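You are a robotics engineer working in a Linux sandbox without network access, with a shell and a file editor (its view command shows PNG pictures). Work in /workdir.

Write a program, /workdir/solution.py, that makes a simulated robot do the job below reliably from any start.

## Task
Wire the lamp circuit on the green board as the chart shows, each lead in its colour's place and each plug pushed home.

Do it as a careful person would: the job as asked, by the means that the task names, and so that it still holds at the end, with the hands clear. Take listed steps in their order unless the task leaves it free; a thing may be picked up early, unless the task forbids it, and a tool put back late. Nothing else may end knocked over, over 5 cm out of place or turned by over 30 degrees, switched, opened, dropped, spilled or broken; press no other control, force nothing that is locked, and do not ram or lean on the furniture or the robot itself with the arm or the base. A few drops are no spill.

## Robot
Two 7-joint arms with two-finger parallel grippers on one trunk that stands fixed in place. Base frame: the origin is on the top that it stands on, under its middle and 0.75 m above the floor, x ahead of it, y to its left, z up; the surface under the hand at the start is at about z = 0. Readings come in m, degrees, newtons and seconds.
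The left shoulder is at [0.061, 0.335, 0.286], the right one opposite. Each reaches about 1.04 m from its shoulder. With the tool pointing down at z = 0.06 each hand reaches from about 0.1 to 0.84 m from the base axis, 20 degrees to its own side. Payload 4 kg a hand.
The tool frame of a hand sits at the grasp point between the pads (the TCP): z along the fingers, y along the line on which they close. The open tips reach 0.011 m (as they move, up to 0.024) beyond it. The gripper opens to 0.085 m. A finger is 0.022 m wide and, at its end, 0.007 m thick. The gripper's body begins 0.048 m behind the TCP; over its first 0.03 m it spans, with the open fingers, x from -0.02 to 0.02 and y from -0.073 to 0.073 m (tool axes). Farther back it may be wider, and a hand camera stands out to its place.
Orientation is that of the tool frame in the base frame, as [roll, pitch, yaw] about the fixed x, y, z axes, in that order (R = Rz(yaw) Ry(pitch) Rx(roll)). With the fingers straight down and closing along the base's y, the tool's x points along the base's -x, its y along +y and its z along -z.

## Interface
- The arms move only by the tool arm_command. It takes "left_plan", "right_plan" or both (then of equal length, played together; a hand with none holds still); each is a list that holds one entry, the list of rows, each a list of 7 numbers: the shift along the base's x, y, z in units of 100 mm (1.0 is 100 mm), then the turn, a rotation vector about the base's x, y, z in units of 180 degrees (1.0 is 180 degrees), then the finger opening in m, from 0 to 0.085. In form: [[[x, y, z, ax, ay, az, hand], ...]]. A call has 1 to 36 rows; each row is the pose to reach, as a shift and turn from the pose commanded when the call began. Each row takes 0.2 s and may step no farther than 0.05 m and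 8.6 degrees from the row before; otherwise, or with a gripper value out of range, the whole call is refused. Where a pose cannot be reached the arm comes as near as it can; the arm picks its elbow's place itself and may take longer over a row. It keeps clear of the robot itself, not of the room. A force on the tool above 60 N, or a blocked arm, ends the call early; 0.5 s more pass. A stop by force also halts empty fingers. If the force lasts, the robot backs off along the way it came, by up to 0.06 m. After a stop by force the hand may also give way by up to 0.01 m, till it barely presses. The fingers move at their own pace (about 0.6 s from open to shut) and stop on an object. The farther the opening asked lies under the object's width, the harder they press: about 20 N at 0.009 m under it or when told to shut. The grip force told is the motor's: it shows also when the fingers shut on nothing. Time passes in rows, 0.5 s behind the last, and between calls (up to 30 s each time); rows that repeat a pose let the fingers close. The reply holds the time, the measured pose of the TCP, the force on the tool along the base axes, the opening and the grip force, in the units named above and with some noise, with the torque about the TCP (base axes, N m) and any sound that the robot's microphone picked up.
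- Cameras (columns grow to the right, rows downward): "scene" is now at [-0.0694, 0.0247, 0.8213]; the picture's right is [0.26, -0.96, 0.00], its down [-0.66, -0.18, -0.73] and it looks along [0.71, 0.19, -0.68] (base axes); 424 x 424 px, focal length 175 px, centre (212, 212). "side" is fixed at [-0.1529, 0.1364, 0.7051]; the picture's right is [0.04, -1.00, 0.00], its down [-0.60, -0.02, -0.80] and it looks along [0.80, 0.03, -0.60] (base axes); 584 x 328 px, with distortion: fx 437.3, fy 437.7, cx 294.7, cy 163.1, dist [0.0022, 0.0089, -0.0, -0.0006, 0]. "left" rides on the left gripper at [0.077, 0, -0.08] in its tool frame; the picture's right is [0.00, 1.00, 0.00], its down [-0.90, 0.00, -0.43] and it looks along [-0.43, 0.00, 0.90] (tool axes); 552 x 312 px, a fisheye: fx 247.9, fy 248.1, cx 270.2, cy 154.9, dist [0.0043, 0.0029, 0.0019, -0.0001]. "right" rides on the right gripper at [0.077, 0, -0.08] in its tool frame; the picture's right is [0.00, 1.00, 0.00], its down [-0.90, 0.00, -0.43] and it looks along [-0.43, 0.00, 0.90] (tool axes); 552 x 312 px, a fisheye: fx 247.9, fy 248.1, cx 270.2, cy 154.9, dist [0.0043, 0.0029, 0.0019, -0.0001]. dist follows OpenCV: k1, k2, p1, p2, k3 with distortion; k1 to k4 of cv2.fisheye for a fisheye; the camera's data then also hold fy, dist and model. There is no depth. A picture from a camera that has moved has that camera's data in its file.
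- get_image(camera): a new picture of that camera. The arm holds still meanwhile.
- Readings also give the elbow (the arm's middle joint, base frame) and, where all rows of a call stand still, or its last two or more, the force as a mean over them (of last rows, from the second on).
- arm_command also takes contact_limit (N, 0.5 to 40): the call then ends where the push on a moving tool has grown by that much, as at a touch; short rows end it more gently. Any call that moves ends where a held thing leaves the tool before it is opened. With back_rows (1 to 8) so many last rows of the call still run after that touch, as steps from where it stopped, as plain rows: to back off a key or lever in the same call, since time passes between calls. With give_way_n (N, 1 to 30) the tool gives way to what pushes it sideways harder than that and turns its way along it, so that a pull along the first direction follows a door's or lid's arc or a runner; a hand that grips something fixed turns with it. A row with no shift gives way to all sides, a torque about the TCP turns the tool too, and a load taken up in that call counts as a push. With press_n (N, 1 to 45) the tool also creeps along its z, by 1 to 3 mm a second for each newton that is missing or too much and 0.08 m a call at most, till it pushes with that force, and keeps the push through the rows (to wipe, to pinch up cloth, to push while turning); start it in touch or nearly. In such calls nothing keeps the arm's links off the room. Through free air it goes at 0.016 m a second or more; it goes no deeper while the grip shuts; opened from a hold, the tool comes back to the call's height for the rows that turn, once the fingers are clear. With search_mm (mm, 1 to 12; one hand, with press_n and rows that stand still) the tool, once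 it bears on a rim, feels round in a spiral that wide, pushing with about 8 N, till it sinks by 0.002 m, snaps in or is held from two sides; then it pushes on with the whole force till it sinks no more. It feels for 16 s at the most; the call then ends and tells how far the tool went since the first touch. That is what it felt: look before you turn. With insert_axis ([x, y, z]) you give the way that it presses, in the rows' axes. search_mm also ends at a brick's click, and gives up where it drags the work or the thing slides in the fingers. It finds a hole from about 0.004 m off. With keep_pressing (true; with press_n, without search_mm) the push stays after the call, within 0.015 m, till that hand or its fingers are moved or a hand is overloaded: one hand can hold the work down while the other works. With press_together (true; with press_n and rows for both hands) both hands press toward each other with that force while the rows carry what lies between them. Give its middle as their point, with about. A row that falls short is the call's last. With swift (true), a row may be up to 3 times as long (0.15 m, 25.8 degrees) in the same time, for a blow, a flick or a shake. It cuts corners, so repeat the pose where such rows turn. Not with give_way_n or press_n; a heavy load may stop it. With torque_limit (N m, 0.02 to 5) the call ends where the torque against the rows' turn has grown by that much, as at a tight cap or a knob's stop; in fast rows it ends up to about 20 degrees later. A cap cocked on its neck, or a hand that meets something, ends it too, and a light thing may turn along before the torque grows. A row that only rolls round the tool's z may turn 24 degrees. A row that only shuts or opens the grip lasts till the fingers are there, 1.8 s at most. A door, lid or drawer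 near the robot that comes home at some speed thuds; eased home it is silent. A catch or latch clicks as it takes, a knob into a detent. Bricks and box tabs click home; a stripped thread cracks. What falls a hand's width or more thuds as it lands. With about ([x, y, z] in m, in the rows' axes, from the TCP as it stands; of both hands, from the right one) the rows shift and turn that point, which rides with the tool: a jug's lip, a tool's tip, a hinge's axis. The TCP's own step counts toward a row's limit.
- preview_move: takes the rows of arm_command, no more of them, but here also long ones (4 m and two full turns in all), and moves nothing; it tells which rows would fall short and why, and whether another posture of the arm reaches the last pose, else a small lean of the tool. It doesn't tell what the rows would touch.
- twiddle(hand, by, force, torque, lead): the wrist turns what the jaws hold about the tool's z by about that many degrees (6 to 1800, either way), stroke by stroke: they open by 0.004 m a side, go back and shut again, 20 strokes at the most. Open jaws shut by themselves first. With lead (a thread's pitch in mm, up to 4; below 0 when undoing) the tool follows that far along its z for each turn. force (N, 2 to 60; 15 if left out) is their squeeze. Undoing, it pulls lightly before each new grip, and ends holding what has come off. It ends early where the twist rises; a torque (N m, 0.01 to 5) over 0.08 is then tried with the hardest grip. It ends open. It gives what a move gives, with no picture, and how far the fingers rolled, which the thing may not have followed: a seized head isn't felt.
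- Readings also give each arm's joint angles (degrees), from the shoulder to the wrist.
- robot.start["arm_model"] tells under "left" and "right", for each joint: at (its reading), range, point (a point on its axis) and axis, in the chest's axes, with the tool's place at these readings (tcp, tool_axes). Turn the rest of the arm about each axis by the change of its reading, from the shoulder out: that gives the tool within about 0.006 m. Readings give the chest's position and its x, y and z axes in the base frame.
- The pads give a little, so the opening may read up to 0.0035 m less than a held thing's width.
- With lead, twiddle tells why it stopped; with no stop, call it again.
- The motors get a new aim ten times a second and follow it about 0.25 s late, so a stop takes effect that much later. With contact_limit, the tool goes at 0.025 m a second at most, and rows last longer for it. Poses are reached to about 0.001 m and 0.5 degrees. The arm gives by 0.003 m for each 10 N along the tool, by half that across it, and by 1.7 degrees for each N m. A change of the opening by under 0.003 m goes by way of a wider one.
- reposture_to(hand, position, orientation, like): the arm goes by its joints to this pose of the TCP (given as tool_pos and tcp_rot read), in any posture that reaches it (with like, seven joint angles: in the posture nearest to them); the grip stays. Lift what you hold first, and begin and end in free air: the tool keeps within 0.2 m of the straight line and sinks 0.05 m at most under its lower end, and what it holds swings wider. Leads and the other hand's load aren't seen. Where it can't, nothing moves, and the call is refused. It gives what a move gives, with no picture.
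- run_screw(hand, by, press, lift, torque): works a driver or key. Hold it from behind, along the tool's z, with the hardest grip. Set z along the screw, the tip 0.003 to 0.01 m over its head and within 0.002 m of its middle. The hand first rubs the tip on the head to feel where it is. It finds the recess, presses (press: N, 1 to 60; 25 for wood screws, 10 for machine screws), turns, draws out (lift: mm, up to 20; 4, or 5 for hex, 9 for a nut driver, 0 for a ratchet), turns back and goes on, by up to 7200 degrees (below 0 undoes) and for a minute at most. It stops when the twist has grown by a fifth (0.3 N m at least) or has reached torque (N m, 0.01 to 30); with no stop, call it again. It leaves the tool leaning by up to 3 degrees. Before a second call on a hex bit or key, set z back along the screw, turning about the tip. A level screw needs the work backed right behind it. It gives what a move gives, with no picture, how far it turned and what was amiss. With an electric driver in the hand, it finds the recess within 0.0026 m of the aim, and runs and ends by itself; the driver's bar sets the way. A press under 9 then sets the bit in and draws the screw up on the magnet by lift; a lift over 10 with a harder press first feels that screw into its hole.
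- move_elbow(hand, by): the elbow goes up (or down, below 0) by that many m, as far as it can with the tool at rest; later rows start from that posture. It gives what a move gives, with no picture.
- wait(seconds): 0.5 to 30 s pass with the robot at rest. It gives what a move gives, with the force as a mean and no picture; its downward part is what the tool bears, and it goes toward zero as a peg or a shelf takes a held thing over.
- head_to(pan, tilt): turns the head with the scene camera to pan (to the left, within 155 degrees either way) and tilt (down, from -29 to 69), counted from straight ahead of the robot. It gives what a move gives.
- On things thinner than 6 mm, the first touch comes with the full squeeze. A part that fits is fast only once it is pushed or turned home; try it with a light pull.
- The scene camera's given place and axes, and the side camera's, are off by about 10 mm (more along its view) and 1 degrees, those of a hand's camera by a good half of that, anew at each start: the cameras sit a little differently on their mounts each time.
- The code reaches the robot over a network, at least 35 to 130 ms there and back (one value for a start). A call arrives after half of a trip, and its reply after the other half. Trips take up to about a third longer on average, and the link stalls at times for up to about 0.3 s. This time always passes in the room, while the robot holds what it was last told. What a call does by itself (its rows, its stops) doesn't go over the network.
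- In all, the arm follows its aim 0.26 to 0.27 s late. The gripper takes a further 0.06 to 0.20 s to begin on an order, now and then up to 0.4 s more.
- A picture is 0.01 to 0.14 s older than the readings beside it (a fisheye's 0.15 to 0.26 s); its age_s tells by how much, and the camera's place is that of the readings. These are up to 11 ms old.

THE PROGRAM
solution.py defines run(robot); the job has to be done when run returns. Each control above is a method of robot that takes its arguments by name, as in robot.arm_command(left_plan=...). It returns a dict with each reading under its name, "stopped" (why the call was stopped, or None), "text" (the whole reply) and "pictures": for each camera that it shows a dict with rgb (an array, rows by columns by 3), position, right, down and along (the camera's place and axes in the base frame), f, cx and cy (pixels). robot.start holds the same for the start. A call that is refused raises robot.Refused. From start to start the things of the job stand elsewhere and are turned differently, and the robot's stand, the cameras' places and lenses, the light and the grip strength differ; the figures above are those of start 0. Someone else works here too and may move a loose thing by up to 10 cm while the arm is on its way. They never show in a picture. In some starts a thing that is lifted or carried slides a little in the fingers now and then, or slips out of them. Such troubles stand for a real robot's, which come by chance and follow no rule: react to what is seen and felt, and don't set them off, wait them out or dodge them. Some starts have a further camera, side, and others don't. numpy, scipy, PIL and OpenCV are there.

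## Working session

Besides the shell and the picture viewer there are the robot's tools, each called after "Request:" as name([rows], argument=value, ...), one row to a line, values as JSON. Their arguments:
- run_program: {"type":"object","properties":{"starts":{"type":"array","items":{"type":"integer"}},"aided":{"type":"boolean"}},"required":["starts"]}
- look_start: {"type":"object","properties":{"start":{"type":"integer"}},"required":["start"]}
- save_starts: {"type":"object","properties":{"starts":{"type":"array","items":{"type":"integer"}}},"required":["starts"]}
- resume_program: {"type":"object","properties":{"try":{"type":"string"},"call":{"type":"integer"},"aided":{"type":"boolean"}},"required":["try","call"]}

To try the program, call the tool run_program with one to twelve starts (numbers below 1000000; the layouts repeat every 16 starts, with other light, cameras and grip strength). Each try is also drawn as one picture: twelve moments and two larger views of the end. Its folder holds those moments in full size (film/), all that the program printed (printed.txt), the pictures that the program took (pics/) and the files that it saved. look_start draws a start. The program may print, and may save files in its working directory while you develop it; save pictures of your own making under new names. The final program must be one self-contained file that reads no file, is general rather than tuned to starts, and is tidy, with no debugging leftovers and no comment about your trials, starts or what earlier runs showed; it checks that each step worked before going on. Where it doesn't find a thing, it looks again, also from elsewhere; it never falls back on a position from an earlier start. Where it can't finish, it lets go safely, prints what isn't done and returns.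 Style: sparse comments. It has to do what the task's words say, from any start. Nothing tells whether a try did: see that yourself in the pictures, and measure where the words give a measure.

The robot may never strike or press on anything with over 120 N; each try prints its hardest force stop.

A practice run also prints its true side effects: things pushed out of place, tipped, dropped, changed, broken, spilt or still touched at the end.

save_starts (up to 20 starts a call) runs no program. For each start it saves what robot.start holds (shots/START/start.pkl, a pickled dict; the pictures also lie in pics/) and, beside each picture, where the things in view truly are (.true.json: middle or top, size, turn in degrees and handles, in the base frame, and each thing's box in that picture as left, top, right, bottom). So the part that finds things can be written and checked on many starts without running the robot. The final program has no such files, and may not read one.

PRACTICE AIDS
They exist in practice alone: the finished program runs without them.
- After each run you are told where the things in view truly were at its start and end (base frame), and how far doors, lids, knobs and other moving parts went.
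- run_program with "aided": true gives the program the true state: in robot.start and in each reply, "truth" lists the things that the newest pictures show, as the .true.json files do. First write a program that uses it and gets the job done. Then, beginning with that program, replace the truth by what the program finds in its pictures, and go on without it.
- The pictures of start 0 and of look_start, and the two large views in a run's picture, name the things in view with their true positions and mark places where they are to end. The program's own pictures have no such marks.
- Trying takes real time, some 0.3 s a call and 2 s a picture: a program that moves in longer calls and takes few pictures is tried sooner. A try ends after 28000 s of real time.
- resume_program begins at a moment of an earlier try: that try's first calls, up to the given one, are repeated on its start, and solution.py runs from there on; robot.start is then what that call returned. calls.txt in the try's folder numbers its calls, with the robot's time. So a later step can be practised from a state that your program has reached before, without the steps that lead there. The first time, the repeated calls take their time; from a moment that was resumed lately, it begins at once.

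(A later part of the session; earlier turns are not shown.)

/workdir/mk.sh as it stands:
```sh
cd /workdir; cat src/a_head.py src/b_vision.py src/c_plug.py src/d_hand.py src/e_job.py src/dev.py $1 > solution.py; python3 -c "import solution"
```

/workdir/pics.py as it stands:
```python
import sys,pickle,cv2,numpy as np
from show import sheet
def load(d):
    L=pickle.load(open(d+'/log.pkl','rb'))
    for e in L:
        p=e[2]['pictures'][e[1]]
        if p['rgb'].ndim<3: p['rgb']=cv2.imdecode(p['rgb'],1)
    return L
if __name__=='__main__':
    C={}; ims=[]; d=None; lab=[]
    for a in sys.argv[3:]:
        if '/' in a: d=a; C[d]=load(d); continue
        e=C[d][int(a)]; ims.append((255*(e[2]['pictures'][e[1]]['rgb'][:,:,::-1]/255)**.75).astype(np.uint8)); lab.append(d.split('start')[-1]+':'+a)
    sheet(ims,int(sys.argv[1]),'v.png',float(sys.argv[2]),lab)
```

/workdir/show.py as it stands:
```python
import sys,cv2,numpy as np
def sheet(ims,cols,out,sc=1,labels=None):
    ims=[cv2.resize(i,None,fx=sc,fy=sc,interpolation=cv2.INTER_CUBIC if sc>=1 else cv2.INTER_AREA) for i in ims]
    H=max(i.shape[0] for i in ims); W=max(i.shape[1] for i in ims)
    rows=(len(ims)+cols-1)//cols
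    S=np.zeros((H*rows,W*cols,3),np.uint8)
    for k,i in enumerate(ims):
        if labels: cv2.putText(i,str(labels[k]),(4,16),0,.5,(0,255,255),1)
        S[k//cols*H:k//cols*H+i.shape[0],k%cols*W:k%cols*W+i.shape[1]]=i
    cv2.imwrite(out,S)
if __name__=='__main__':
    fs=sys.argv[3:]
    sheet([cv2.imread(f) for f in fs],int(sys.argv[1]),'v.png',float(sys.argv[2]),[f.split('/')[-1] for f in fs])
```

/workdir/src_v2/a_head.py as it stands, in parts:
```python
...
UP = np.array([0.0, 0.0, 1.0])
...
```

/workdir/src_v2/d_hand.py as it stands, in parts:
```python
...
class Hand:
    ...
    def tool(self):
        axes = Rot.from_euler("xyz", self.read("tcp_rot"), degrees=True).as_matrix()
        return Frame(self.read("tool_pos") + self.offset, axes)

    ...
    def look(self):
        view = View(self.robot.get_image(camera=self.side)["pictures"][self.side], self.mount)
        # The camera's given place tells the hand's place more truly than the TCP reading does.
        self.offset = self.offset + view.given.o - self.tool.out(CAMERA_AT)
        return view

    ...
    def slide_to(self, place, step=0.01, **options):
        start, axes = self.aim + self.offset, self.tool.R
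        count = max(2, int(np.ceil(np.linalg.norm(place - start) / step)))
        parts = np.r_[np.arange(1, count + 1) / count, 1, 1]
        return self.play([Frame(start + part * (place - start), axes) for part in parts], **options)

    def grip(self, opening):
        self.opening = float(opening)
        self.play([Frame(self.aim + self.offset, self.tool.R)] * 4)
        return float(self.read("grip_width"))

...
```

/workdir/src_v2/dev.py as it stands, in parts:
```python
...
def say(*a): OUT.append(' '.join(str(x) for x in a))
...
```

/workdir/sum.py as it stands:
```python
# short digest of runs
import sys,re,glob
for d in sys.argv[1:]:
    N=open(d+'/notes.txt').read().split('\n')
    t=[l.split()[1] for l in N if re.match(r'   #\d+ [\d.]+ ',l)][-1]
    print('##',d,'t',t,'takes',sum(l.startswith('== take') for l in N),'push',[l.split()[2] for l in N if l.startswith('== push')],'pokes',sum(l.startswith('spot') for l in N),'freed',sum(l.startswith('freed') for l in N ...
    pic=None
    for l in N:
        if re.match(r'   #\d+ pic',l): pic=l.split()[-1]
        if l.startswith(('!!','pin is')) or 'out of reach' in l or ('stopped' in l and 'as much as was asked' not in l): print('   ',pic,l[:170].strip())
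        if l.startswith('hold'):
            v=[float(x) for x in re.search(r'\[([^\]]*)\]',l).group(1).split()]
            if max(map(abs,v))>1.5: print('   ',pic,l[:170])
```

View /workdir/v.png

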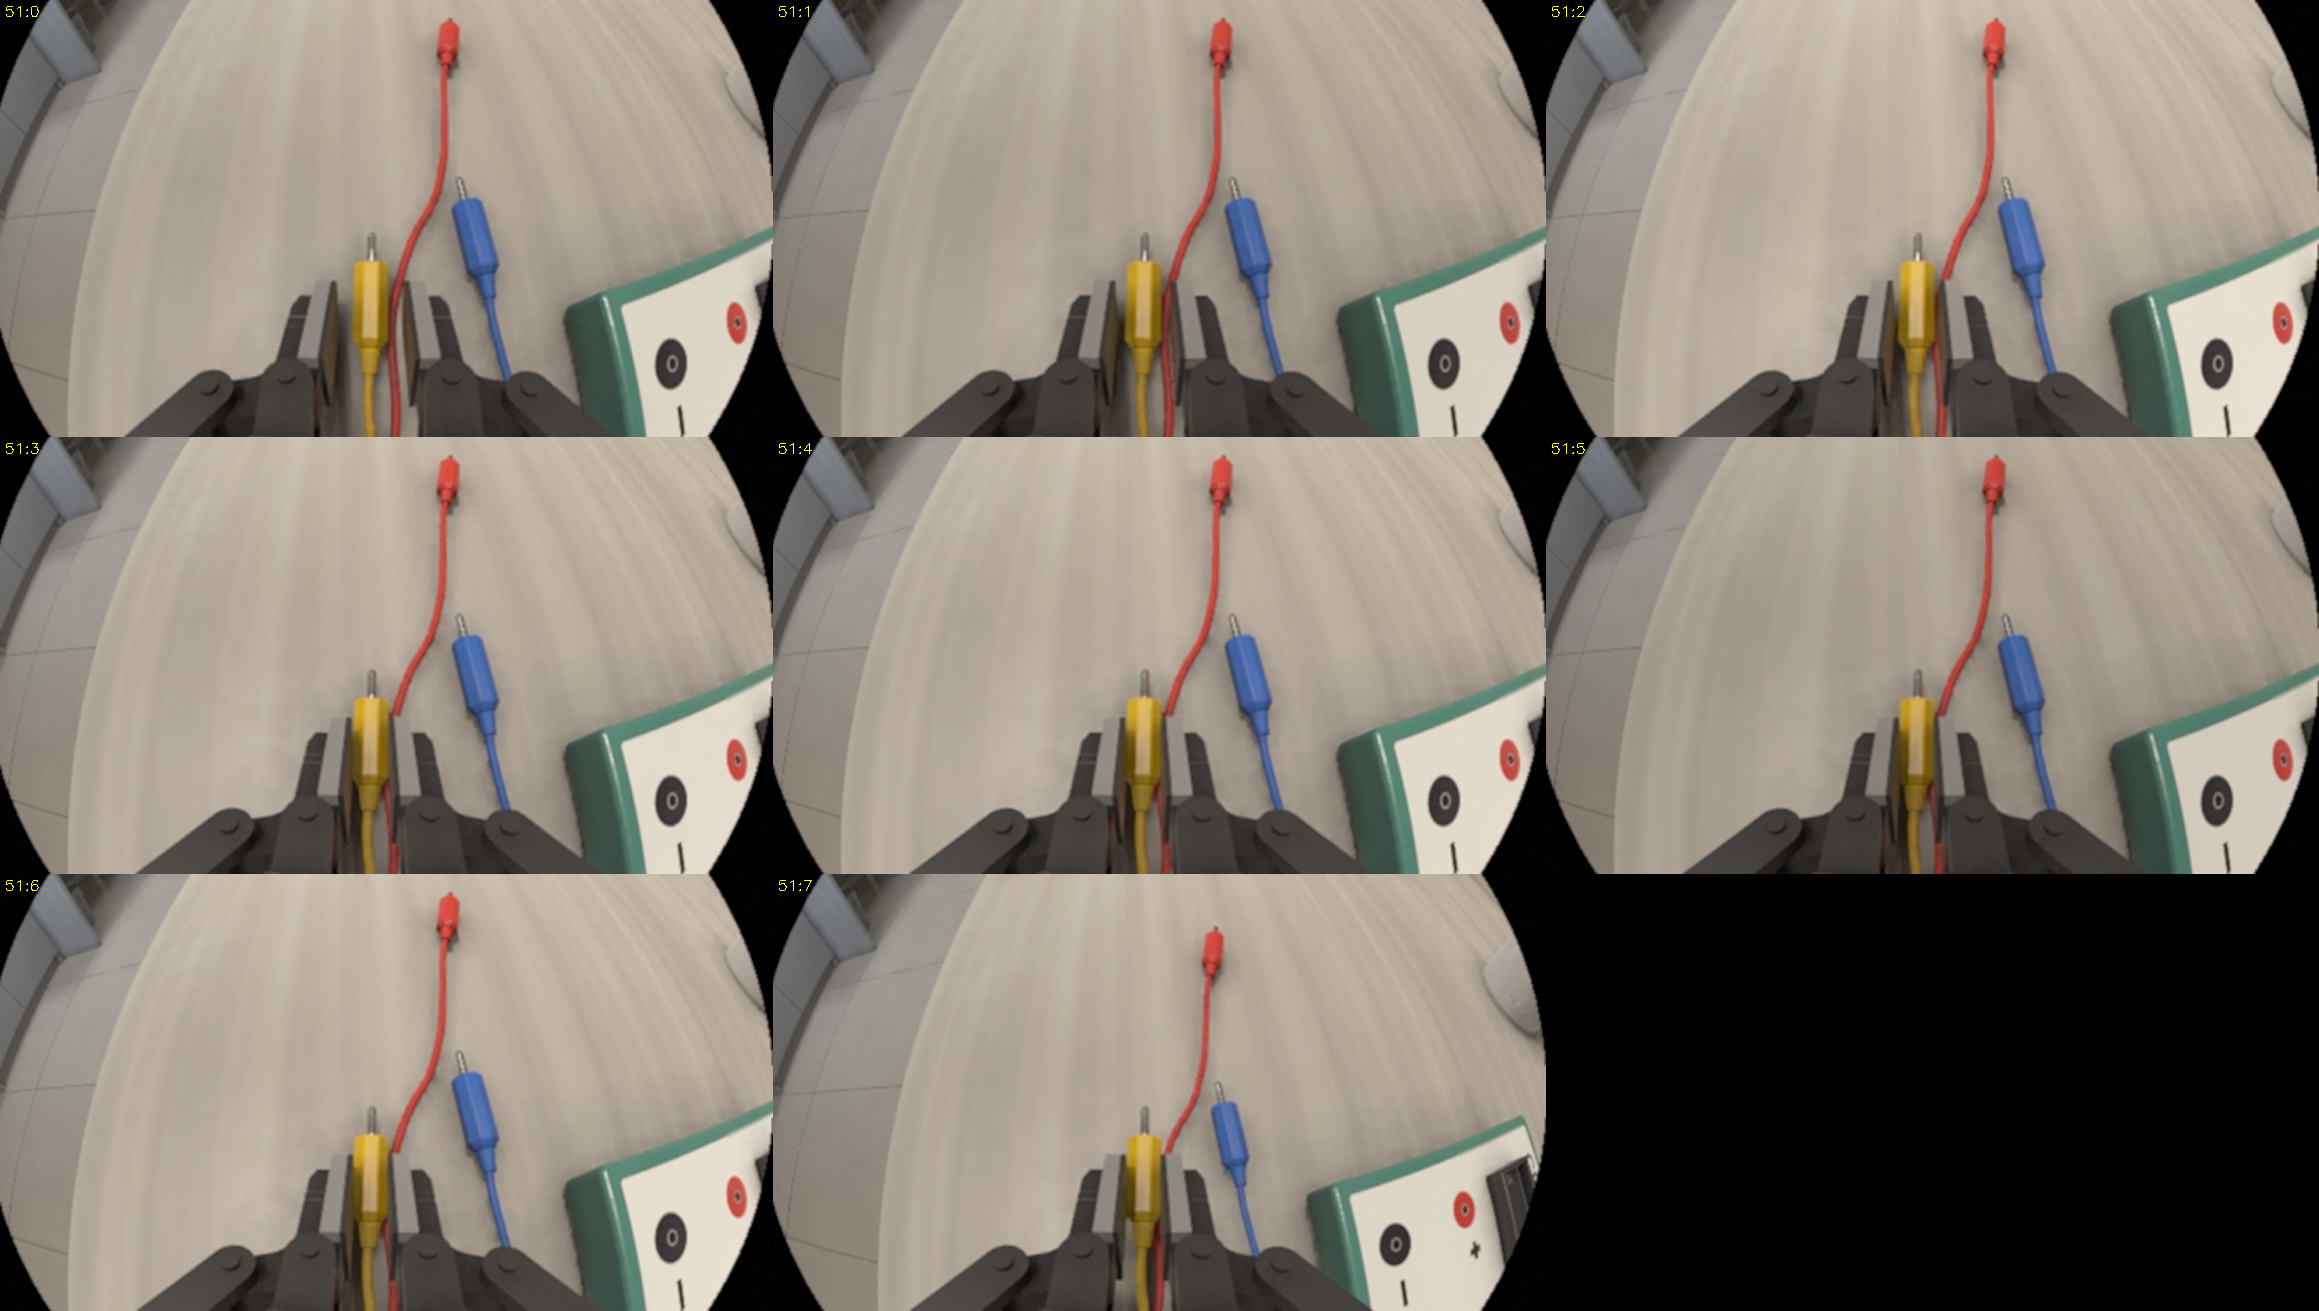

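```bash
cd /workdir && cat > src/exp9.py <<'EOF'

def _run(robot):
    hand = Hand(robot, "left")
    hand.opening = 0.023
    hand.turn = -138.0
    hand.aim = p0 = np.array([0.4632, 0.1559, 0.0269])
    for dz in (0.001, 0.0005, 0.0, 0.0, -0.0003, -0.0005, -0.001, -0.0015, -0.002, -0.0025, -0.003):
        for dy in (0, 0.001):
            hand.slide_to(p0 + dz * UP + dy * hand.tool.R[:, 1])
            say("-- fast", dz, dy)
            hand.grip(0.0)
            if hand.reply["stopped"]:
                return
            if dy: hand.look()
            hand.grip(0.023)
EOF
sh mk.sh src/exp9.py
```

```text
(no output)
```

Request:
resume_program(try="022_start51", call=23)

```text
start 51: the program ran to its end; ended at 181 s after 77 calls; force stops 0; side effects: none; picture: runs/025_start51/film.png
truly, at the start (base frame, m): red lead middle [0.486, 0.184, 0.003]; red plug middle [0.304, 0.075, 0.006], turned -86.0 degrees; red plug middle [0.667, 0.293, 0.006], turned -125.0 degrees; yellow lead middle [0.605, 0.285, 0.003]; yellow plug middle [0.448, 0.143, 0.007], turned -135.0 degrees; yellow plug middle [0.761, 0.428, 0.006], turned 160.0 degrees; blue lead middle [0.538, 0.318, 0.003]; blue plug middle [0.401, 0.156, 0.006], turned -133.0 degrees; blue plug middle [0.674, 0.48, 0.006], turned -60.0 degrees; wiring chart middle [0.305, 0.608, 0.133], turned 40.0 degrees; slide switch middle [0.411, 0.401, 0.044], slid to 0.0 (shut 0.0, open 0.014); circuit board middle [0.44, 0.393, 0.033], turned 50.0 degrees
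truly, at the end (base frame, m): red lead middle [0.487, 0.184, 0.003]; red plug middle [0.305, 0.075, 0.006], turned -74.0 degrees; red plug middle [0.668, 0.294, 0.006], turned -162.0 degrees; yellow lead middle [0.604, 0.286, 0.003]; yellow plug middle [0.449, 0.141, 0.007], turned -65.0 degrees; yellow plug middle [0.761, 0.428, 0.006], turned 138.0 degrees; blue lead middle [0.538, 0.318, 0.003]; blue plug middle [0.401, 0.156, 0.006], turned -133.0 degrees; blue plug middle [0.674, 0.48, 0.006], turned -60.0 degrees; circuit board middle [0.44, 0.393, 0.033], turned 50.0 degrees; slide switch middle [0.411, 0.401, 0.044], slid to 0.0 (shut 0.0, open 0.014)
truly, parts that move: slide switch slides from 0 (shut) to 14 (open) mm: 0 at the start, 0 to 0 on the way, 0 at the end
```

```bash
cd /workdir; grep -A1 "^-- fast" runs/025_start51/notes.txt | grep -v "^--$" | cut -c1-150; python3 pics.py 4 1.0 runs/025_start51 0 1 2 3 4 5 6 7 8 9 10
```

```text
-- fast 0.001 0
   #2 73.6 arm_ l  [0.4631, 0.1559, 0.0279] [-138   50    0] F [0.07, 0.21, -0.01] w 0.0127 43.8 q [-25  81 -59  74  20  77 114]  
-- fast 0.001 0.001
   #5 78.6 arm_ l  [0.4619, 0.1562, 0.0289] [-138   50    0] F [-0.03, 0.01, 0.22] w 0.0129 44.4 q [-25  80 -59  75  19  77 113]  
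-- fast 0.0005 0
   #9 83.5 arm_ l  [0.4637, 0.1558, 0.0277] [-138   50    0] F [0.18, 0.04, 0.56] w 0.013 44.0 q [-25  81 -59  74  20  77 114]  
-- fast 0.0005 0.001
   #12 88.3 arm_ l  [0.4637, 0.1575, 0.0265] [-138   50    0] F [-0.13, -0.01, 0.34] w 0.013 43.7 q [-25  81 -59  74  20  77 114]  
-- fast 0.0 0
   #16 93.3 arm_ l  [0.4636, 0.1563, 0.0263] [-138   50    0] F [-0.02, -0.09, 0.36] w 0.0129 43.7 q [-25  81 -59  74  20  77 114]  
-- fast 0.0 0.001
   #19 97.9 arm_ l  [0.4624, 0.1566, 0.0266] [-138   50    0] F [-0.39, 0.08, 0.21] w 0.0126 44.2 q [-25  81 -59  75  20  77 114]  
-- fast 0.0 0
   #23 102.6 arm_ l  [0.464, 0.1555, 0.0273] [-138   50    0] F [-0.05, 0.01, 0.28] w 0.0127 43.4 q [-24  81 -59  74  19  77 114]  
-- fast 0.0 0.001
   #26 107.4 arm_ l  [0.4639, 0.1577, 0.0261] [-138   50    0] F [-0.25, 0.0, 0.04] w 0.0128 43.4 q [-25  81 -59  74  20  77 114]  
-- fast -0.0003 0
   #30 112.3 arm_ l  [0.4642, 0.1568, 0.0258] [-138   50    0] F [0.15, 0.11, 0.2] w 0.0132 44.1 q [-24  81 -59  74  20  78 114]  
-- fast -0.0003 0.001
   #33 117.1 arm_ l  [0.4637, 0.1575, 0.027] [-138   50    0] F [-0.11, -0.04, 0.27] w 0.0128 44.3 q [-25  81 -59  74  19  78 114]  
-- fast -0.0005 0
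   #37 121.8 arm_ l  [0.4638, 0.1563, 0.0259] [-138   50    0] F [0.01, 0.05, 0.36] w 0.0128 43.5 q [-24  81 -59  74  20  77 114]  
-- fast -0.0005 0.001
   #40 126.5 arm_ l  [0.4638, 0.1563, 0.0259] [-138   50    0] F [-0.11, -0.06, 0.11] w 0.0128 43.7 q [-24  81 -59  74  20  77 114]  
-- fast -0.001 0
   #44 131.4 arm_ l  [0.4638, 0.1563, 0.0258] [-138   50    0] F [0.04, 0.01, 0.1] w 0.0127 44.1 q [-24  81 -59  74  20  77 114]  
-- fast -0.001 0.001
   #47 136.2 arm_ l  [0.4638, 0.1563, 0.0258] [-138   50    0] F [0.11, -0.08, -0.03] w 0.013 44.3 q [-24  81 -59  74  20  77 114]  
-- fast -0.0015 0
   #51 140.9 arm_ l  [0.4642, 0.1554, 0.0238] [-138   50    0] F [0.02, 0.01, 0.74] w 0.0124 43.5 q [-24  81 -59  74  20  77 114]  
-- fast -0.0015 0.001
   #54 145.5 arm_ l  [0.463, 0.156, 0.0252] [-138   50    0] F [-0.08, -0.09, 0.14] w 0.0128 43.8 q [-25  81 -59  74  20  77 114]  
-- fast -0.002 0
   #58 150.4 arm_ l  [0.4638, 0.157, 0.0242] [-138   50    0] F [0.0, -0.07, 0.26] w 0.0128 43.7 q [-25  81 -59  74  20  77 114]  
-- fast -0.002 0.001
   #61 155.2 arm_ l  [0.4634, 0.1565, 0.025] [-138   50    0] F [-0.26, -0.26, 0.33] w 0.0125 43.7 q [-25  81 -59  74  20  77 114]  
-- fast -0.0025 0
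   #65 160.2 arm_ l  [0.4642, 0.157, 0.0249] [-138   50    0] F [-0.07, -0.03, 0.29] w 0.0128 43.7 q [-25  81 -59  74  20  78 114]  
-- fast -0.0025 0.001
   #68 164.8 arm_ l  [0.4627, 0.1572, 0.0239] [-138   50    0] F [-0.17, -0.19, 0.81] w 0.0131 44.4 q [-25  81 -59  74  20  77 114]  
-- fast -0.003 0
   #72 169.7 arm_ l  [0.4644, 0.1557, 0.024] [-138   50    0] F [0.35, 0.37, 3.35] w 0.0128 43.6 q [-24  81 -59  74  19  78 114]  
-- fast -0.003 0.001
   #75 174.7 arm_ l  [0.4638, 0.1567, 0.0241] [-138   50    0] F [-0.07, 0.48, 3.34] w 0.0128 44.0 q [-25  81 -59  74  20  77 114]  
```

View /workdir/v.png

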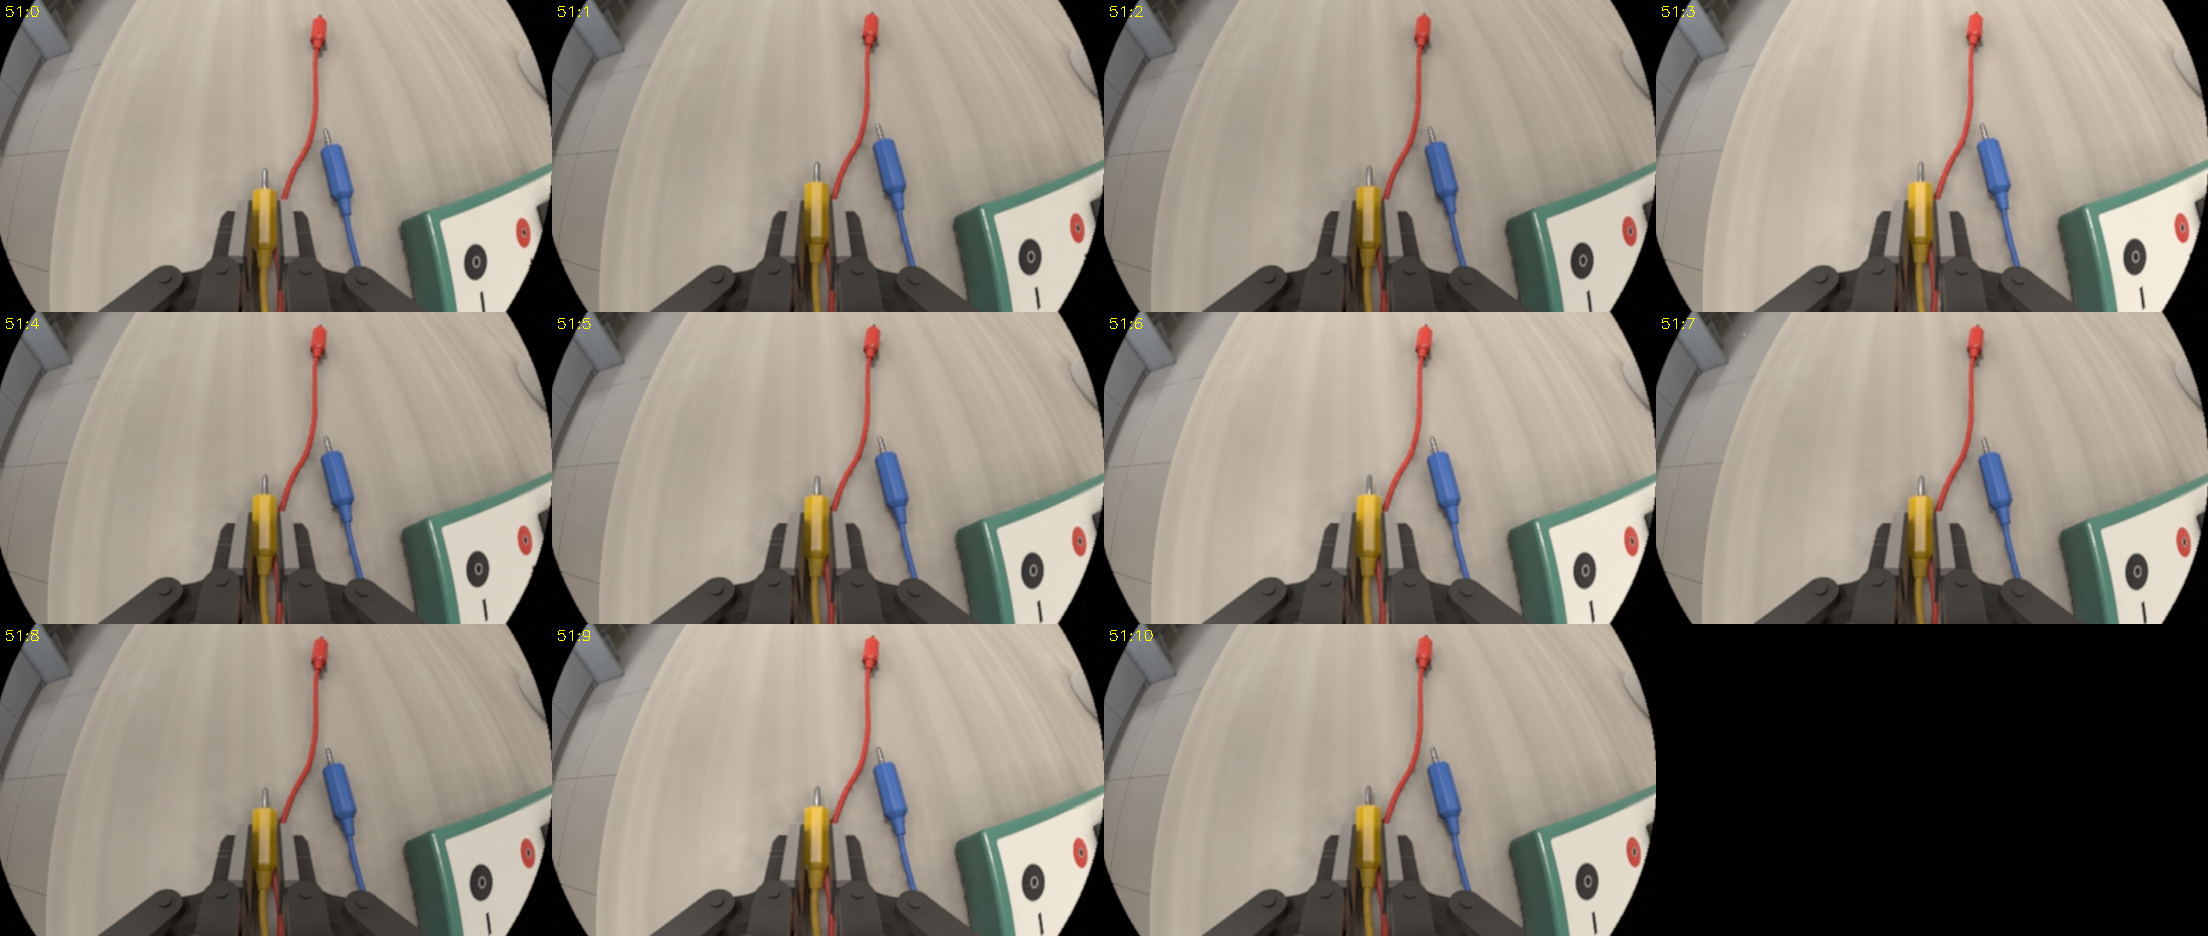

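```bash
cd /workdir && cat > src/exp9.py <<'EOF'

def _run(robot):
    hand = Hand(robot, "left")
    hand.opening = 0.023
    hand.turn = -138.0
    hand.aim = p0 = np.array([0.4632, 0.1559, 0.0269])
    hand.look()
    robot.wait(seconds=0.7)
    hand.grip(0.0)
    say(hand.reply["stopped"])
EOF
sh mk.sh src/exp9.py
```

```text
(no output)
```

Request:
resume_program(try="022_start51", call=23)

```text
start 51: the program ran to its end; ended at 74 s after 3 calls; force stops 0; side effects: lc yellow plug b is still touched; lc red lead is still touched; picture: runs/026_start51/film.png
truly, at the start (base frame, m): red lead middle [0.486, 0.184, 0.003]; red plug middle [0.304, 0.075, 0.006], turned -86.0 degrees; red plug middle [0.667, 0.293, 0.006], turned -125.0 degrees; yellow lead middle [0.605, 0.285, 0.003]; yellow plug middle [0.448, 0.143, 0.007], turned -135.0 degrees; yellow plug middle [0.761, 0.428, 0.006], turned 160.0 degrees; blue lead middle [0.538, 0.318, 0.003]; blue plug middle [0.401, 0.156, 0.006], turned -133.0 degrees; blue plug middle [0.674, 0.48, 0.006], turned -60.0 degrees; wiring chart middle [0.305, 0.608, 0.133], turned 40.0 degrees; slide switch middle [0.411, 0.401, 0.044], slid to 0.0 (shut 0.0, open 0.014); circuit board middle [0.44, 0.393, 0.033], turned 50.0 degrees
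truly, at the end (base frame, m): red lead middle [0.486, 0.183, 0.003]; red plug middle [0.304, 0.075, 0.006], turned -48.0 degrees; red plug middle [0.667, 0.293, 0.006], turned -101.0 degrees; yellow lead middle [0.605, 0.285, 0.003]; yellow plug middle [0.448, 0.143, 0.007], turned -149.0 degrees; yellow plug middle [0.761, 0.428, 0.006], turned 166.0 degrees; blue lead middle [0.538, 0.318, 0.003]; blue plug middle [0.401, 0.156, 0.006], turned -133.0 degrees; blue plug middle [0.674, 0.48, 0.006], turned -60.0 degrees; circuit board middle [0.44, 0.393, 0.033], turned 50.0 degrees; slide switch middle [0.411, 0.401, 0.044], slid to 0.0 (shut 0.0, open 0.014)
truly, parts that move: slide switch slides from 0 (shut) to 14 (open) mm: 0 at the start, 0 to 0 on the way, 0 at the end
```

```bash
cd /workdir && cat > src/exp9.py <<'EOF'

def _run(robot):
    hand = Hand(robot, "left")
    hand.opening = 0.023
    hand.turn = -138.0
    hand.aim = p0 = np.array([0.4632, 0.1559, 0.0269])
    hand.grip(0.0115)
    hand.slide_to(hand.tool.o + 0.012 * UP)
    hand.look()
    hand.grip(0.0)
    hand.look()
EOF
sh mk.sh src/exp9.py
```

```text
(no output)
```

Request:
resume_program(try="022_start51", call=23)

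```text
start 51: the program ran to its end; ended at 75 s after 5 calls; force stops 0; side effects: lc yellow plug b is still touched; picture: runs/027_start51/film.png
truly, at the start (base frame, m): red lead middle [0.486, 0.184, 0.003]; red plug middle [0.304, 0.075, 0.006], turned -86.0 degrees; red plug middle [0.667, 0.293, 0.006], turned -125.0 degrees; yellow lead middle [0.605, 0.285, 0.003]; yellow plug middle [0.448, 0.143, 0.007], turned -135.0 degrees; yellow plug middle [0.761, 0.428, 0.006], turned 160.0 degrees; blue lead middle [0.538, 0.318, 0.003]; blue plug middle [0.401, 0.156, 0.006], turned -133.0 degrees; blue plug middle [0.674, 0.48, 0.006], turned -60.0 degrees; wiring chart middle [0.305, 0.608, 0.133], turned 40.0 degrees; slide switch middle [0.411, 0.401, 0.044], slid to 0.0 (shut 0.0, open 0.014); circuit board middle [0.44, 0.393, 0.033], turned 50.0 degrees
truly, at the end (base frame, m): red lead middle [0.486, 0.183, 0.003]; red plug middle [0.304, 0.075, 0.006], turned -90.0 degrees; red plug middle [0.667, 0.293, 0.006], turned -114.0 degrees; yellow lead middle [0.604, 0.285, 0.006]; yellow plug middle [0.448, 0.141, 0.019], turned -152.0 degrees; yellow plug middle [0.76, 0.428, 0.006], turned 141.0 degrees; blue lead middle [0.538, 0.318, 0.003]; blue plug middle [0.401, 0.156, 0.006], turned -133.0 degrees; blue plug middle [0.674, 0.48, 0.006], turned -60.0 degrees; circuit board middle [0.44, 0.393, 0.033], turned 50.0 degrees; slide switch middle [0.411, 0.401, 0.044], slid to 0.0 (shut 0.0, open 0.014)
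truly, parts that move: slide switch slides from 0 (shut) to 14 (open) mm: 0 at the start, 0 to 0 on the way, 0 at the end
```

```bash
cd /workdir && cat runs/027_start51/notes.txt | cut -c1-200; cat > src/exp9.py <<'EOF'

def _run(robot):
    hand = Hand(robot, "left")
    hand.opening = 0.023
    hand.turn = -138.0
    hand.aim = p0 = np.array([0.4632, 0.1559, 0.0269])
    hand.grip(0.007)
    hand.slide_to(hand.tool.o + 0.012 * UP)
    hand.look()
    hand.grip(0.0)
    hand.look()
EOF
sh mk.sh src/exp9.py
```

```text
   #1 72.2 arm_ l  [0.4632, 0.1556, 0.027] [-138   50    0] F [-0.2, -0.05, -0.27] w 0.0128 4.2 q [-25  81 -59  74  20  77 114]  
   #2 73.6 arm_ l  [0.4632, 0.1545, 0.0396] [-138   50    0] F [0.29, 0.01, -0.11] w 0.0128 4.1 q [-25  80 -60  75  19  78 113]  
   #3 pic left 0
   #4 75.3 arm_ l  [0.4632, 0.1545, 0.0395] [-138   50    0] F [-0.04, 0.06, -0.23] w 0.0128 44.3 q [-25  80 -60  75  19  78 113]  
   #5 pic left 1
```

Request:
resume_program(try="022_start51", call=23)

```text
start 51: the program ran to its end; ended at 79 s after 5 calls; force stops 1, the hardest at 221 N; side effects: none; picture: runs/028_start51/film.png
truly, at the start (base frame, m): red lead middle [0.486, 0.184, 0.003]; red plug middle [0.304, 0.075, 0.006], turned -86.0 degrees; red plug middle [0.667, 0.293, 0.006], turned -125.0 degrees; yellow lead middle [0.605, 0.285, 0.003]; yellow plug middle [0.448, 0.143, 0.007], turned -135.0 degrees; yellow plug middle [0.761, 0.428, 0.006], turned 160.0 degrees; blue lead middle [0.538, 0.318, 0.003]; blue plug middle [0.401, 0.156, 0.006], turned -133.0 degrees; blue plug middle [0.674, 0.48, 0.006], turned -60.0 degrees; wiring chart middle [0.305, 0.608, 0.133], turned 40.0 degrees; slide switch middle [0.411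, 0.401, 0.044], slid to 0.0 (shut 0.0, open 0.014); circuit board middle [0.44, 0.393, 0.033], turned 50.0 degrees
truly, at the end (base frame, m): red lead middle [0.484, 0.176, 0.003]; red plug middle [0.303, 0.07, 0.006], turned -81.0 degrees; red plug middle [0.662, 0.288, 0.006], turned 116.0 degrees; yellow lead middle [0.613, 0.278, 0.006]; yellow plug middle [0.425, 0.183, 0.014], turned 114.0 degrees; yellow plug middle [0.775, 0.411, 0.006], turned -42.0 degrees; blue lead middle [0.538, 0.318, 0.003]; blue plug middle [0.401, 0.156, 0.006], turned 37.0 degrees; blue plug middle [0.674, 0.48, 0.006], turned -59.0 degrees; circuit board middle [0.44, 0.393, 0.033], turned 50.0 degrees; slide switch middle [0.411, 0.401, 0.044], slid to 0.0 (shut 0.0, open 0.014)
truly, parts that move: slide switch slides from 0 (shut) to 14 (open) mm: 0 at the start, 0 to 0 on the way, 0 at the end
```

```bash
cd /workdir && for b in 016 022; do echo $b crowded $(cat runs/${b}_start*/notes.txt | grep "^grasp" | grep -c True) of $(cat runs/${b}_start*/notes.txt | grep -c "^grasp"); done; for d in runs/022_start*; do echo $d $(grep "^grasp" $d/notes.txt | head -8| awk '{print $NF}' | tr '\n' ' '); done; grep -n "^hold" runs/022_start45/notes.txt | cut -c1-120 | head -60
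```

```text
016 crowded 2 of 54
022 crowded 5 of 91
runs/022_start44 False False False False False False
runs/022_start45 False False False True False False
runs/022_start46 False False False False False False
runs/022_start47 True False True False False False
runs/022_start48 False False False False False False
runs/022_start49 False False False False False False
runs/022_start50 False False False False False False
runs/022_start51 True False False False False False False False
runs/022_start53 False False False False False False
runs/022_start54 False True False False False False
runs/022_start56 False False False False False False False
runs/022_start58 False False False False False False
41:hold 0.91 0.96 [-0.02  0.34 -0.1 ] [0.5201 0.0443 0.036 ] -0.1125 
44:hold 0.86 0.65 [-0.01  0.4  -0.3 ] [0.598  0.3278 0.1252] 89.353 
49:hold 0.84 0.57 [-0.01 -0.36 -0.34] [0.5996 0.3522 0.0816] 89.2729 
54:hold 0.9 0.74 [-0.02  0.24  0.36] [0.6017 0.3852 0.0662] 89.3957 
94:hold 0.82 0.63 [-0.01  0.41 -0.08] [0.8201 0.3918 0.0364] -0.0025 
98:hold 0.74 0.48 [-0.   -0.55  0.02] [0.6519 0.3819 0.1244] 89.8575 
103:hold 0.73 0.43 [-0.01  0.58 -0.12] [0.6379 0.4028 0.0804] 89.9024 
108:hold 0.9 0.67 [-0.01  0.34  0.12] [0.6252 0.4353 0.066 ] 89.0403 
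120:hold 0.91 0.65 [-0.01 -0.22 -0.08] [0.625  0.4356 0.0658] 89.4769 
129:hold 0.89 0.65 [-0.01  0.17  0.05] [0.6232 0.4375 0.0664] 89.2659 
138:hold 0.89 0.65 [ 0.    0.02 -0.14] [0.6255 0.4386 0.0674] 88.9321 
149:hold 0.86 0.65 [-0.   -0.04  0.14] [0.6248 0.4349 0.0658] 89.1198 
158:hold 0.89 0.63 [ 0.    0.05 -0.12] [0.6258 0.4343 0.067 ] 89.2273 
193:hold 0.9 0.96 [-0.01  0.47 -0.46] [0.4495 0.0185 0.0358] -0.1022 
196:hold 0.88 0.72 [-0.02 -0.06  0.03] [0.4615 0.227  0.1249] 89.7026 
201:hold 0.96 0.7 [-0.    0.36  0.85] [0.4629 0.251  0.0797] 89.1567 
206:hold 0.98 0.91 [-0.01 -0.07 -0.18] [0.4677 0.2869 0.0648] 89.3811 
218:hold 0.96 0.93 [-0.02  0.02  0.02] [0.47   0.2868 0.0661] 89.4918 
227:hold 0.96 0.89 [-0.    0.17  0.11] [0.4678 0.2889 0.0662] 89.4502 
236:hold 0.98 0.96 [-0.01  0.12 -0.2 ] [0.4702 0.2888 0.0662] 89.0965 
245:hold 0.94 0.93 [ 0.   -0.13  0.18] [0.4678 0.2846 0.0663] 89.1259 
254:hold 0.98 0.98 [-0.01 -0.02 -0.01] [0.4684 0.2871 0.0654] 89.4374 
263:hold 0.98 0.96 [-0.02 -0.24  0.02] [0.4672 0.2867 0.0657] 89.3998 
272:hold 0.97 0.93 [-0.01  0.21 -0.05] [0.4707 0.2881 0.0663] 89.4662 
323:hold 0.82 0.85 [-0.    3.56  9.06] [0.7391 0.3487 0.0356] 0.0008 
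327:hold 0.88 0.74 [-0.02 -0.22 -0.01] [0.5652 0.278  0.1242] 84.5891 
332:hold 0.86 0.72 [-0.02  0.29 -0.18] [0.5658 0.3039 0.0801] 83.3384 
337:hold 0.88 0.8 [-0.02 -0.44  0.01] [0.5695 0.3373 0.067 ] 83.7432 
390:hold 0.89 0.93 [-0.02  0.56  0.6 ] [0.4732 0.1047 0.0352] -0.0111 
393:hold 0.89 0.54 [-0.01 -0.05 -0.19] [0.5051 0.1974 0.1237] 89.8957 
398:hold 0.9 0.43 [-0.01  0.2  -0.67] [0.5063 0.2204 0.0806] 88.8421 
403:hold 0.88 0.59 [-0.01 -0.24 -0.18] [0.5092 0.256  0.0656] 89.3675 
439:hold 0.93 0.74 [0.   0.7  0.21] [0.7985 0.4058 0.0357] 0.0061 
443:hold 0.82 0.54 [-0.01 -0.25 -0.02] [0.6801 0.4247 0.1233] 89.6013 
448:hold 0.8 0.52 [-0.01  0.48 -0.21] [0.6717 0.4492 0.0818] 89.2243 
453:hold 0.9 0.63 [-0.01 -0.35  0.07] [0.6591 0.4805 0.0658] 89.8581 
```

```bash
cd /workdir && python3 sum.py runs/022_start4[459] runs/022_start5[06] | cut -c1-220
```

```text
## runs/022_start44 t 368.3 takes 6 push [] pokes 6 freed 0
    54 !! All six plugs are home.
## runs/022_start45 t 517.6 takes 6 push ['+', 'A', '+'] pokes 18 freed 0
    40 pin is in True
    46 hold 0.82 0.85 [-0.    3.56  9.06] [0.7391 0.3487 0.0356] 0.0008 
    49 pin is in True
    75 !! All six plugs are home.
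## runs/022_start49 t 555.7 takes 6 push ['C', 'A'] pokes 30 freed 0
    20 pin is in True
    54 pin is in True
    76 hold 0.95 0.89 [-0.01  1.22  1.92] [0.4328 0.2268 0.0359] -0.3849 
    81 !! All six plugs are home.
## runs/022_start50 t 392.1 takes 6 push [] pokes 7 freed 0
    56 !! All six plugs are home.
## runs/022_start56 t 580.0 takes 7 push [] pokes 27 freed 3
    10 hold 0.91 0.87 [-0.02 -0.51  3.99] [0.5662 0.1408 0.0229] -0.0073 
    34 !! Trying again: the pin did not find socket B.
    86 !! All six plugs are home.
```

```bash
cd /workdir && sed -n 300,385p runs/022_start45/notes.txt | cut -c1-190
```

```text
   #162 298.8 arm_ l  [0.4646, 0.2533, 0.179] [-95 -15   0] F [-0.01, 0.02, 0.08] w 0.0261 0.0 q [  9  26 -17 102  25  61  56]  
   #163 302.2 arm_ l  [0.6732, 0.3013, 0.3118] [-36   3   0] F [0.07, -0.14, 0.31] w 0.085 0.0 q [-1 43 -7 42  3 93 32]  
   #164 pic left 42
board [0.5388 0.402  0.032 ] 53.8289 0.8951 
  seen red 0.96 [ 0.076 -0.194 -0.026] -29 
  seen blue 0.97 [ 0.133 -0.184 -0.026] -9 
  seen blue 0.9 [-0.293 -0.121 -0.026] 171 
== take red [ 0.076 -0.194 -0.026] to A 
   #165 307.6 arm_ l  [0.7307, 0.2257, 0.0987] [25 28  0] F [0.3, 0.12, -0.22] w 0.0398 0.1 q [ 27  49  19  80   8  32 -49]  
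   #166 pic left 43
  seen red 1.0 [ 0.077 -0.193 -0.026] -24 
   #167 310.1 arm_ l  [0.665, 0.3646, 0.0814] [30 28  0] F [-0.31, -0.02, -0.04] w 0.0398 0.0 q [ 17  43  20  99   9  16 -44]  
   #168 pic left 44
measured 0.99 0.99 [0.7387 0.3481 0.0073] 0.9767 
grasp (-0.3, array([0.7215, 0.3398, 0.0279]), (25.609578906924014, 50.0), 0.023) True 
   #169 312.7 arm_ l  [0.7215, 0.3408, 0.0769] [26 50  0] F [-0.06, -0.05, 0.18] w 0.0229 0.0 q [ 40  58  45 106   3 -12 -53]  
   #170 314.5 arm_ l  [0.7207, 0.3413, 0.0442] [26 50  0] F [0.01, -0.26, -0.18] w 0.0229 0.1 q [ 40  62  44 106   1 -15 -54]  
   #171 pic left 45
again [0.1502 0.2677 0.0106] 1.0 
   #172 316.6 arm_ l  [0.721, 0.3409, 0.027] [26 50  0] F [-0.11, 0.22, 0.19] w 0.0229 0.2 q [ 39  65  44 105   0 -16 -55]  
   #173 318.3 arm_ l  [0.721, 0.341, 0.0272] [26 50  0] F [-0.11, 0.15, 0.55] w 0.0128 31.1 q [ 39  65  44 105   0 -16 -55]  
   #174 320.1 arm_ l  [0.7113, 0.3382, 0.0562] [26 50  0] F [-0.14, 0.19, 0.1] w 0.0128 30.9 q [ 41  60  45 108   0 -15 -53]  
   #175 pic left 46
hold 0.82 0.85 [-0.    3.56  9.06] [0.7391 0.3487 0.0356] 0.0008 
   #176 327.7 arm_ l {'contact_limit': 3.5} [0.6066, 0.2808, 0.1484] [-73  -7   0] F [0.5, 0.3, -0.4] w 0.0128 30.8 q [ -2  45 -21  73  23  70  50]  
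   #177 330.8 arm_ l {'contact_limit': 3.5} [0.5654, 0.2574, 0.1534] [-95 -40   0] F [0.08, 0.18, -0.22] w 0.0128 31.0 q [ 22  47 -13  80  45  80  44]  
   #178 pic left 47
hold 0.88 0.74 [-0.02 -0.22 -0.01] [0.5652 0.278  0.1242] 84.5891 
board [0.5383 0.4027 0.032 ] 53.7989 0.8735 
aim 0.57 -0.59 
   #179 333.0 arm_ l  [0.5662, 0.283, 0.1096] [-95 -40   0] F [0.22, 0.04, 0.04] w 0.0128 30.8 q [ 20  50 -11  84  47  74  42]  
   #180 pic left 48
hold 0.86 0.72 [-0.02  0.29 -0.18] [0.5658 0.3039 0.0801] 83.3384 
board [0.5383 0.403  0.032 ] 53.7756 0.7901 
aim 0.04 -0.89 
   #181 335.0 arm_ l  [0.5697, 0.3165, 0.0962] [-95 -40   0] F [0.29, 0.07, -0.23] w 0.0128 30.6 q [ 17  50 -10  86  48  70  42]  
   #182 pic left 49
hold 0.88 0.8 [-0.02 -0.44  0.01] [0.5695 0.3373 0.067 ] 83.7432 
across [0. 0. 0.] 
board [0.5381 0.4032 0.032 ] 53.7681 0.7823 
aim 0.29 -1.06 
spot -0.5 0.0 
   #183 336.7 arm_ l  [0.5696, 0.3178, 0.0903] [-95 -40   0] F [-0.24, -0.26, -0.28] w 0.0128 30.5 q [ 16  51 -11  86  49  70  41]  
   #184 339.1 arm_ l {'contact_limit': 3.5} [0.5693, 0.3181, 0.0846] [-95 -40   0] F [-0.68, 0.46, 2.69] w 0.0128 31.3 q [ 17  51 -11  86  50  70  40]  
poke [ 0.54  0.38 -2.9 ] [-0.68  0.46  2.69] 
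   #185 342.4 arm_ l {'contact_limit': 15} [0.5692, 0.3176, 0.0789] [-95 -40   0] F [0.6, 2.1, 0.3] w 0.0128 30.9 q [ 17  52 -11  87  50  68  39] stopped in row 14 (left hand): the force on 
pressed [0.6 2.1 0.3]  
   #186 343.7 arm_ l  [0.5692, 0.3172, 0.0789] [-95 -40   0] F [-0.59, 2.38, -1.62] w 0.0128 31.2 q [ 17  52 -11  87  50  69  40]  
   #187 345.7 arm_ l {'contact_limit': 2.5} [0.5666, 0.3176, 0.0797] [-95 -40   0] F [-0.7, 1.2, -0.7] w 0.0128 30.7 q [ 17  51 -11  88  50  68  39] stopped in row 7 (left hand): the force o
   #188 347.1 arm_ l  [0.5674, 0.3172, 0.0797] [-95 -40   0] F [-4.25, -0.32, 0.93] w 0.0128 30.4 q [ 17  52 -11  87  50  69  40]  
pin is in True 
front [-1.3892 -0.2113  6.1286] 
   #189 349.1 arm_ l  [0.5674, 0.3173, 0.0797] [-95 -40   0] F [-0.02, 0.03, 0.13] w 0.0265 0.0 q [ 17  52 -11  87  50  69  40]  
   #190 351.1 arm_ l  [0.5662, 0.2903, 0.1106] [-95 -40   0] F [0.21, -0.16, 0.26] w 0.0265 0.0 q [ 19  50 -12  84  47  74  42]  
== push A 
   #191 352.7 arm_ l  [0.5632, 0.3082, 0.113] [-94 -42   1] F [0.0, 0.25, 0.14] w 0.0265 0.0 q [ 19  49 -11  87  49  73  40]  
   #192 pic left 50
board [0.5382 0.403  0.032 ] 53.7708 0.8188 
aim -0.14 -0.91 
stands A 0.45 0.95 [0.1 0.1 5.9] 
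   #193 354.7 arm_ l  [0.565, 0.3299, 0.0939] [-95 -42   0] F [-0.18, 0.02, 0.31] w 0.0265 0.1 q [ 17  50 -10  88  51  70  40]  
   #194 356.5 arm_ l  [0.5649, 0.3301, 0.094] [-96 -42   0] F [-0.17, 0.2, 0.01] w 0.0069 30.5 q [ 17  50 -10  89  51  70  40]  
neck width 0.0069 
   #195 360.0 arm_ l {'contact_limit': 20} [0.5657, 0.3296, 0.0891] [-95 -42   0] F [-0.8, -0.2, 0.2] w 0.0069 30.9 q [17 51 -9 88 51 70 40] stopped in row 15 (left hand): the force on the t
pressed [-0.8 -0.2  0.2] snap 
corner 0.0321 
   #196 361.8 arm_ l  [0.5657, 0.3296, 0.0891] [-95 -42   0] F [-0.01, -0.17, 0.22] w 0.0258 0.0 q [17 51 -9 88 51 70 40]  
   #197 363.6 arm_ l  [0.564, 0.3035, 0.1174] [-95 -42   0] F [-0.3, 0.02, 0.15] w 0.0258 0.0 q [ 20  49 -10  86  49  74  41]  
   #198 365.9 arm_ l  [0.5649, 0.304, 0.1788] [-95 -15   0] F [0.28, -0.31, -0.32] w 0.0258 0.1 q [ -2  36 -23  85  30  67  64]  
   #199 369.3 arm_ l  [0.6747, 0.3013, 0.3123] [-36   3   0] F [-0.1, 0.01, 0.23] w 0.085 0.0 q [ -3  44 -15  41   9  93  30]  
   #200 pic left 51
board [0.5386 0.4026 0.032 ] 53.7425 0.9012 
  seen blue 0.96 [ 0.131 -0.185 -0.026] -9 
  seen blue 0.89 [-0.293 -0.121 -0.026] 171 
== take blue [-0.293 -0.121 -0.026] to - 
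   #201 375.1 arm_ l  [0.5846, 0.0611, 0.0995] [-135   28    0] F [0.02, -0.28, -0.24] w 0.0403 0.2 q [ -1  66 -44  54  13  80 106]  
   #202 pic left 52
  seen blue 1.0 [-0.289 -0.122 -0.026] 171 
   #203 377.9 arm_ l  [0.4731, 0.1743, 0.0795] [-135   28    0] F [0.07, 0.12, -0.1] w 0.0403 0.0 q [-20  56 -46  89  14  62 111]  
   #204 pic left 53
measured 1.0 0.91 [0.4666 0.0977 0.0063] 0.041 
grasp (0.0, array([0.4799, 0.1115, 0.0249]), (-133.90088683990936, 50.0), 0.03) False 
   #205 380.5 arm_ l  [0.4794, 0.112, 0.0749] [-134   50    0] F [0.14, 0.04, -0.1] w 0.0296 0.1 q [-18  72 -50  74   5  74 116]  
   #206 382.2 arm_ l  [0.4805, 0.1121, 0.0429] [-134   50    0] F [-0.03, 0.09, -0.08] w 0.0296 0.0 q [-18  74 -49  73   6  72 117]  
   #207 pic left 54
again [-0.1878  0.2155 -0.0158] 1.0 
```

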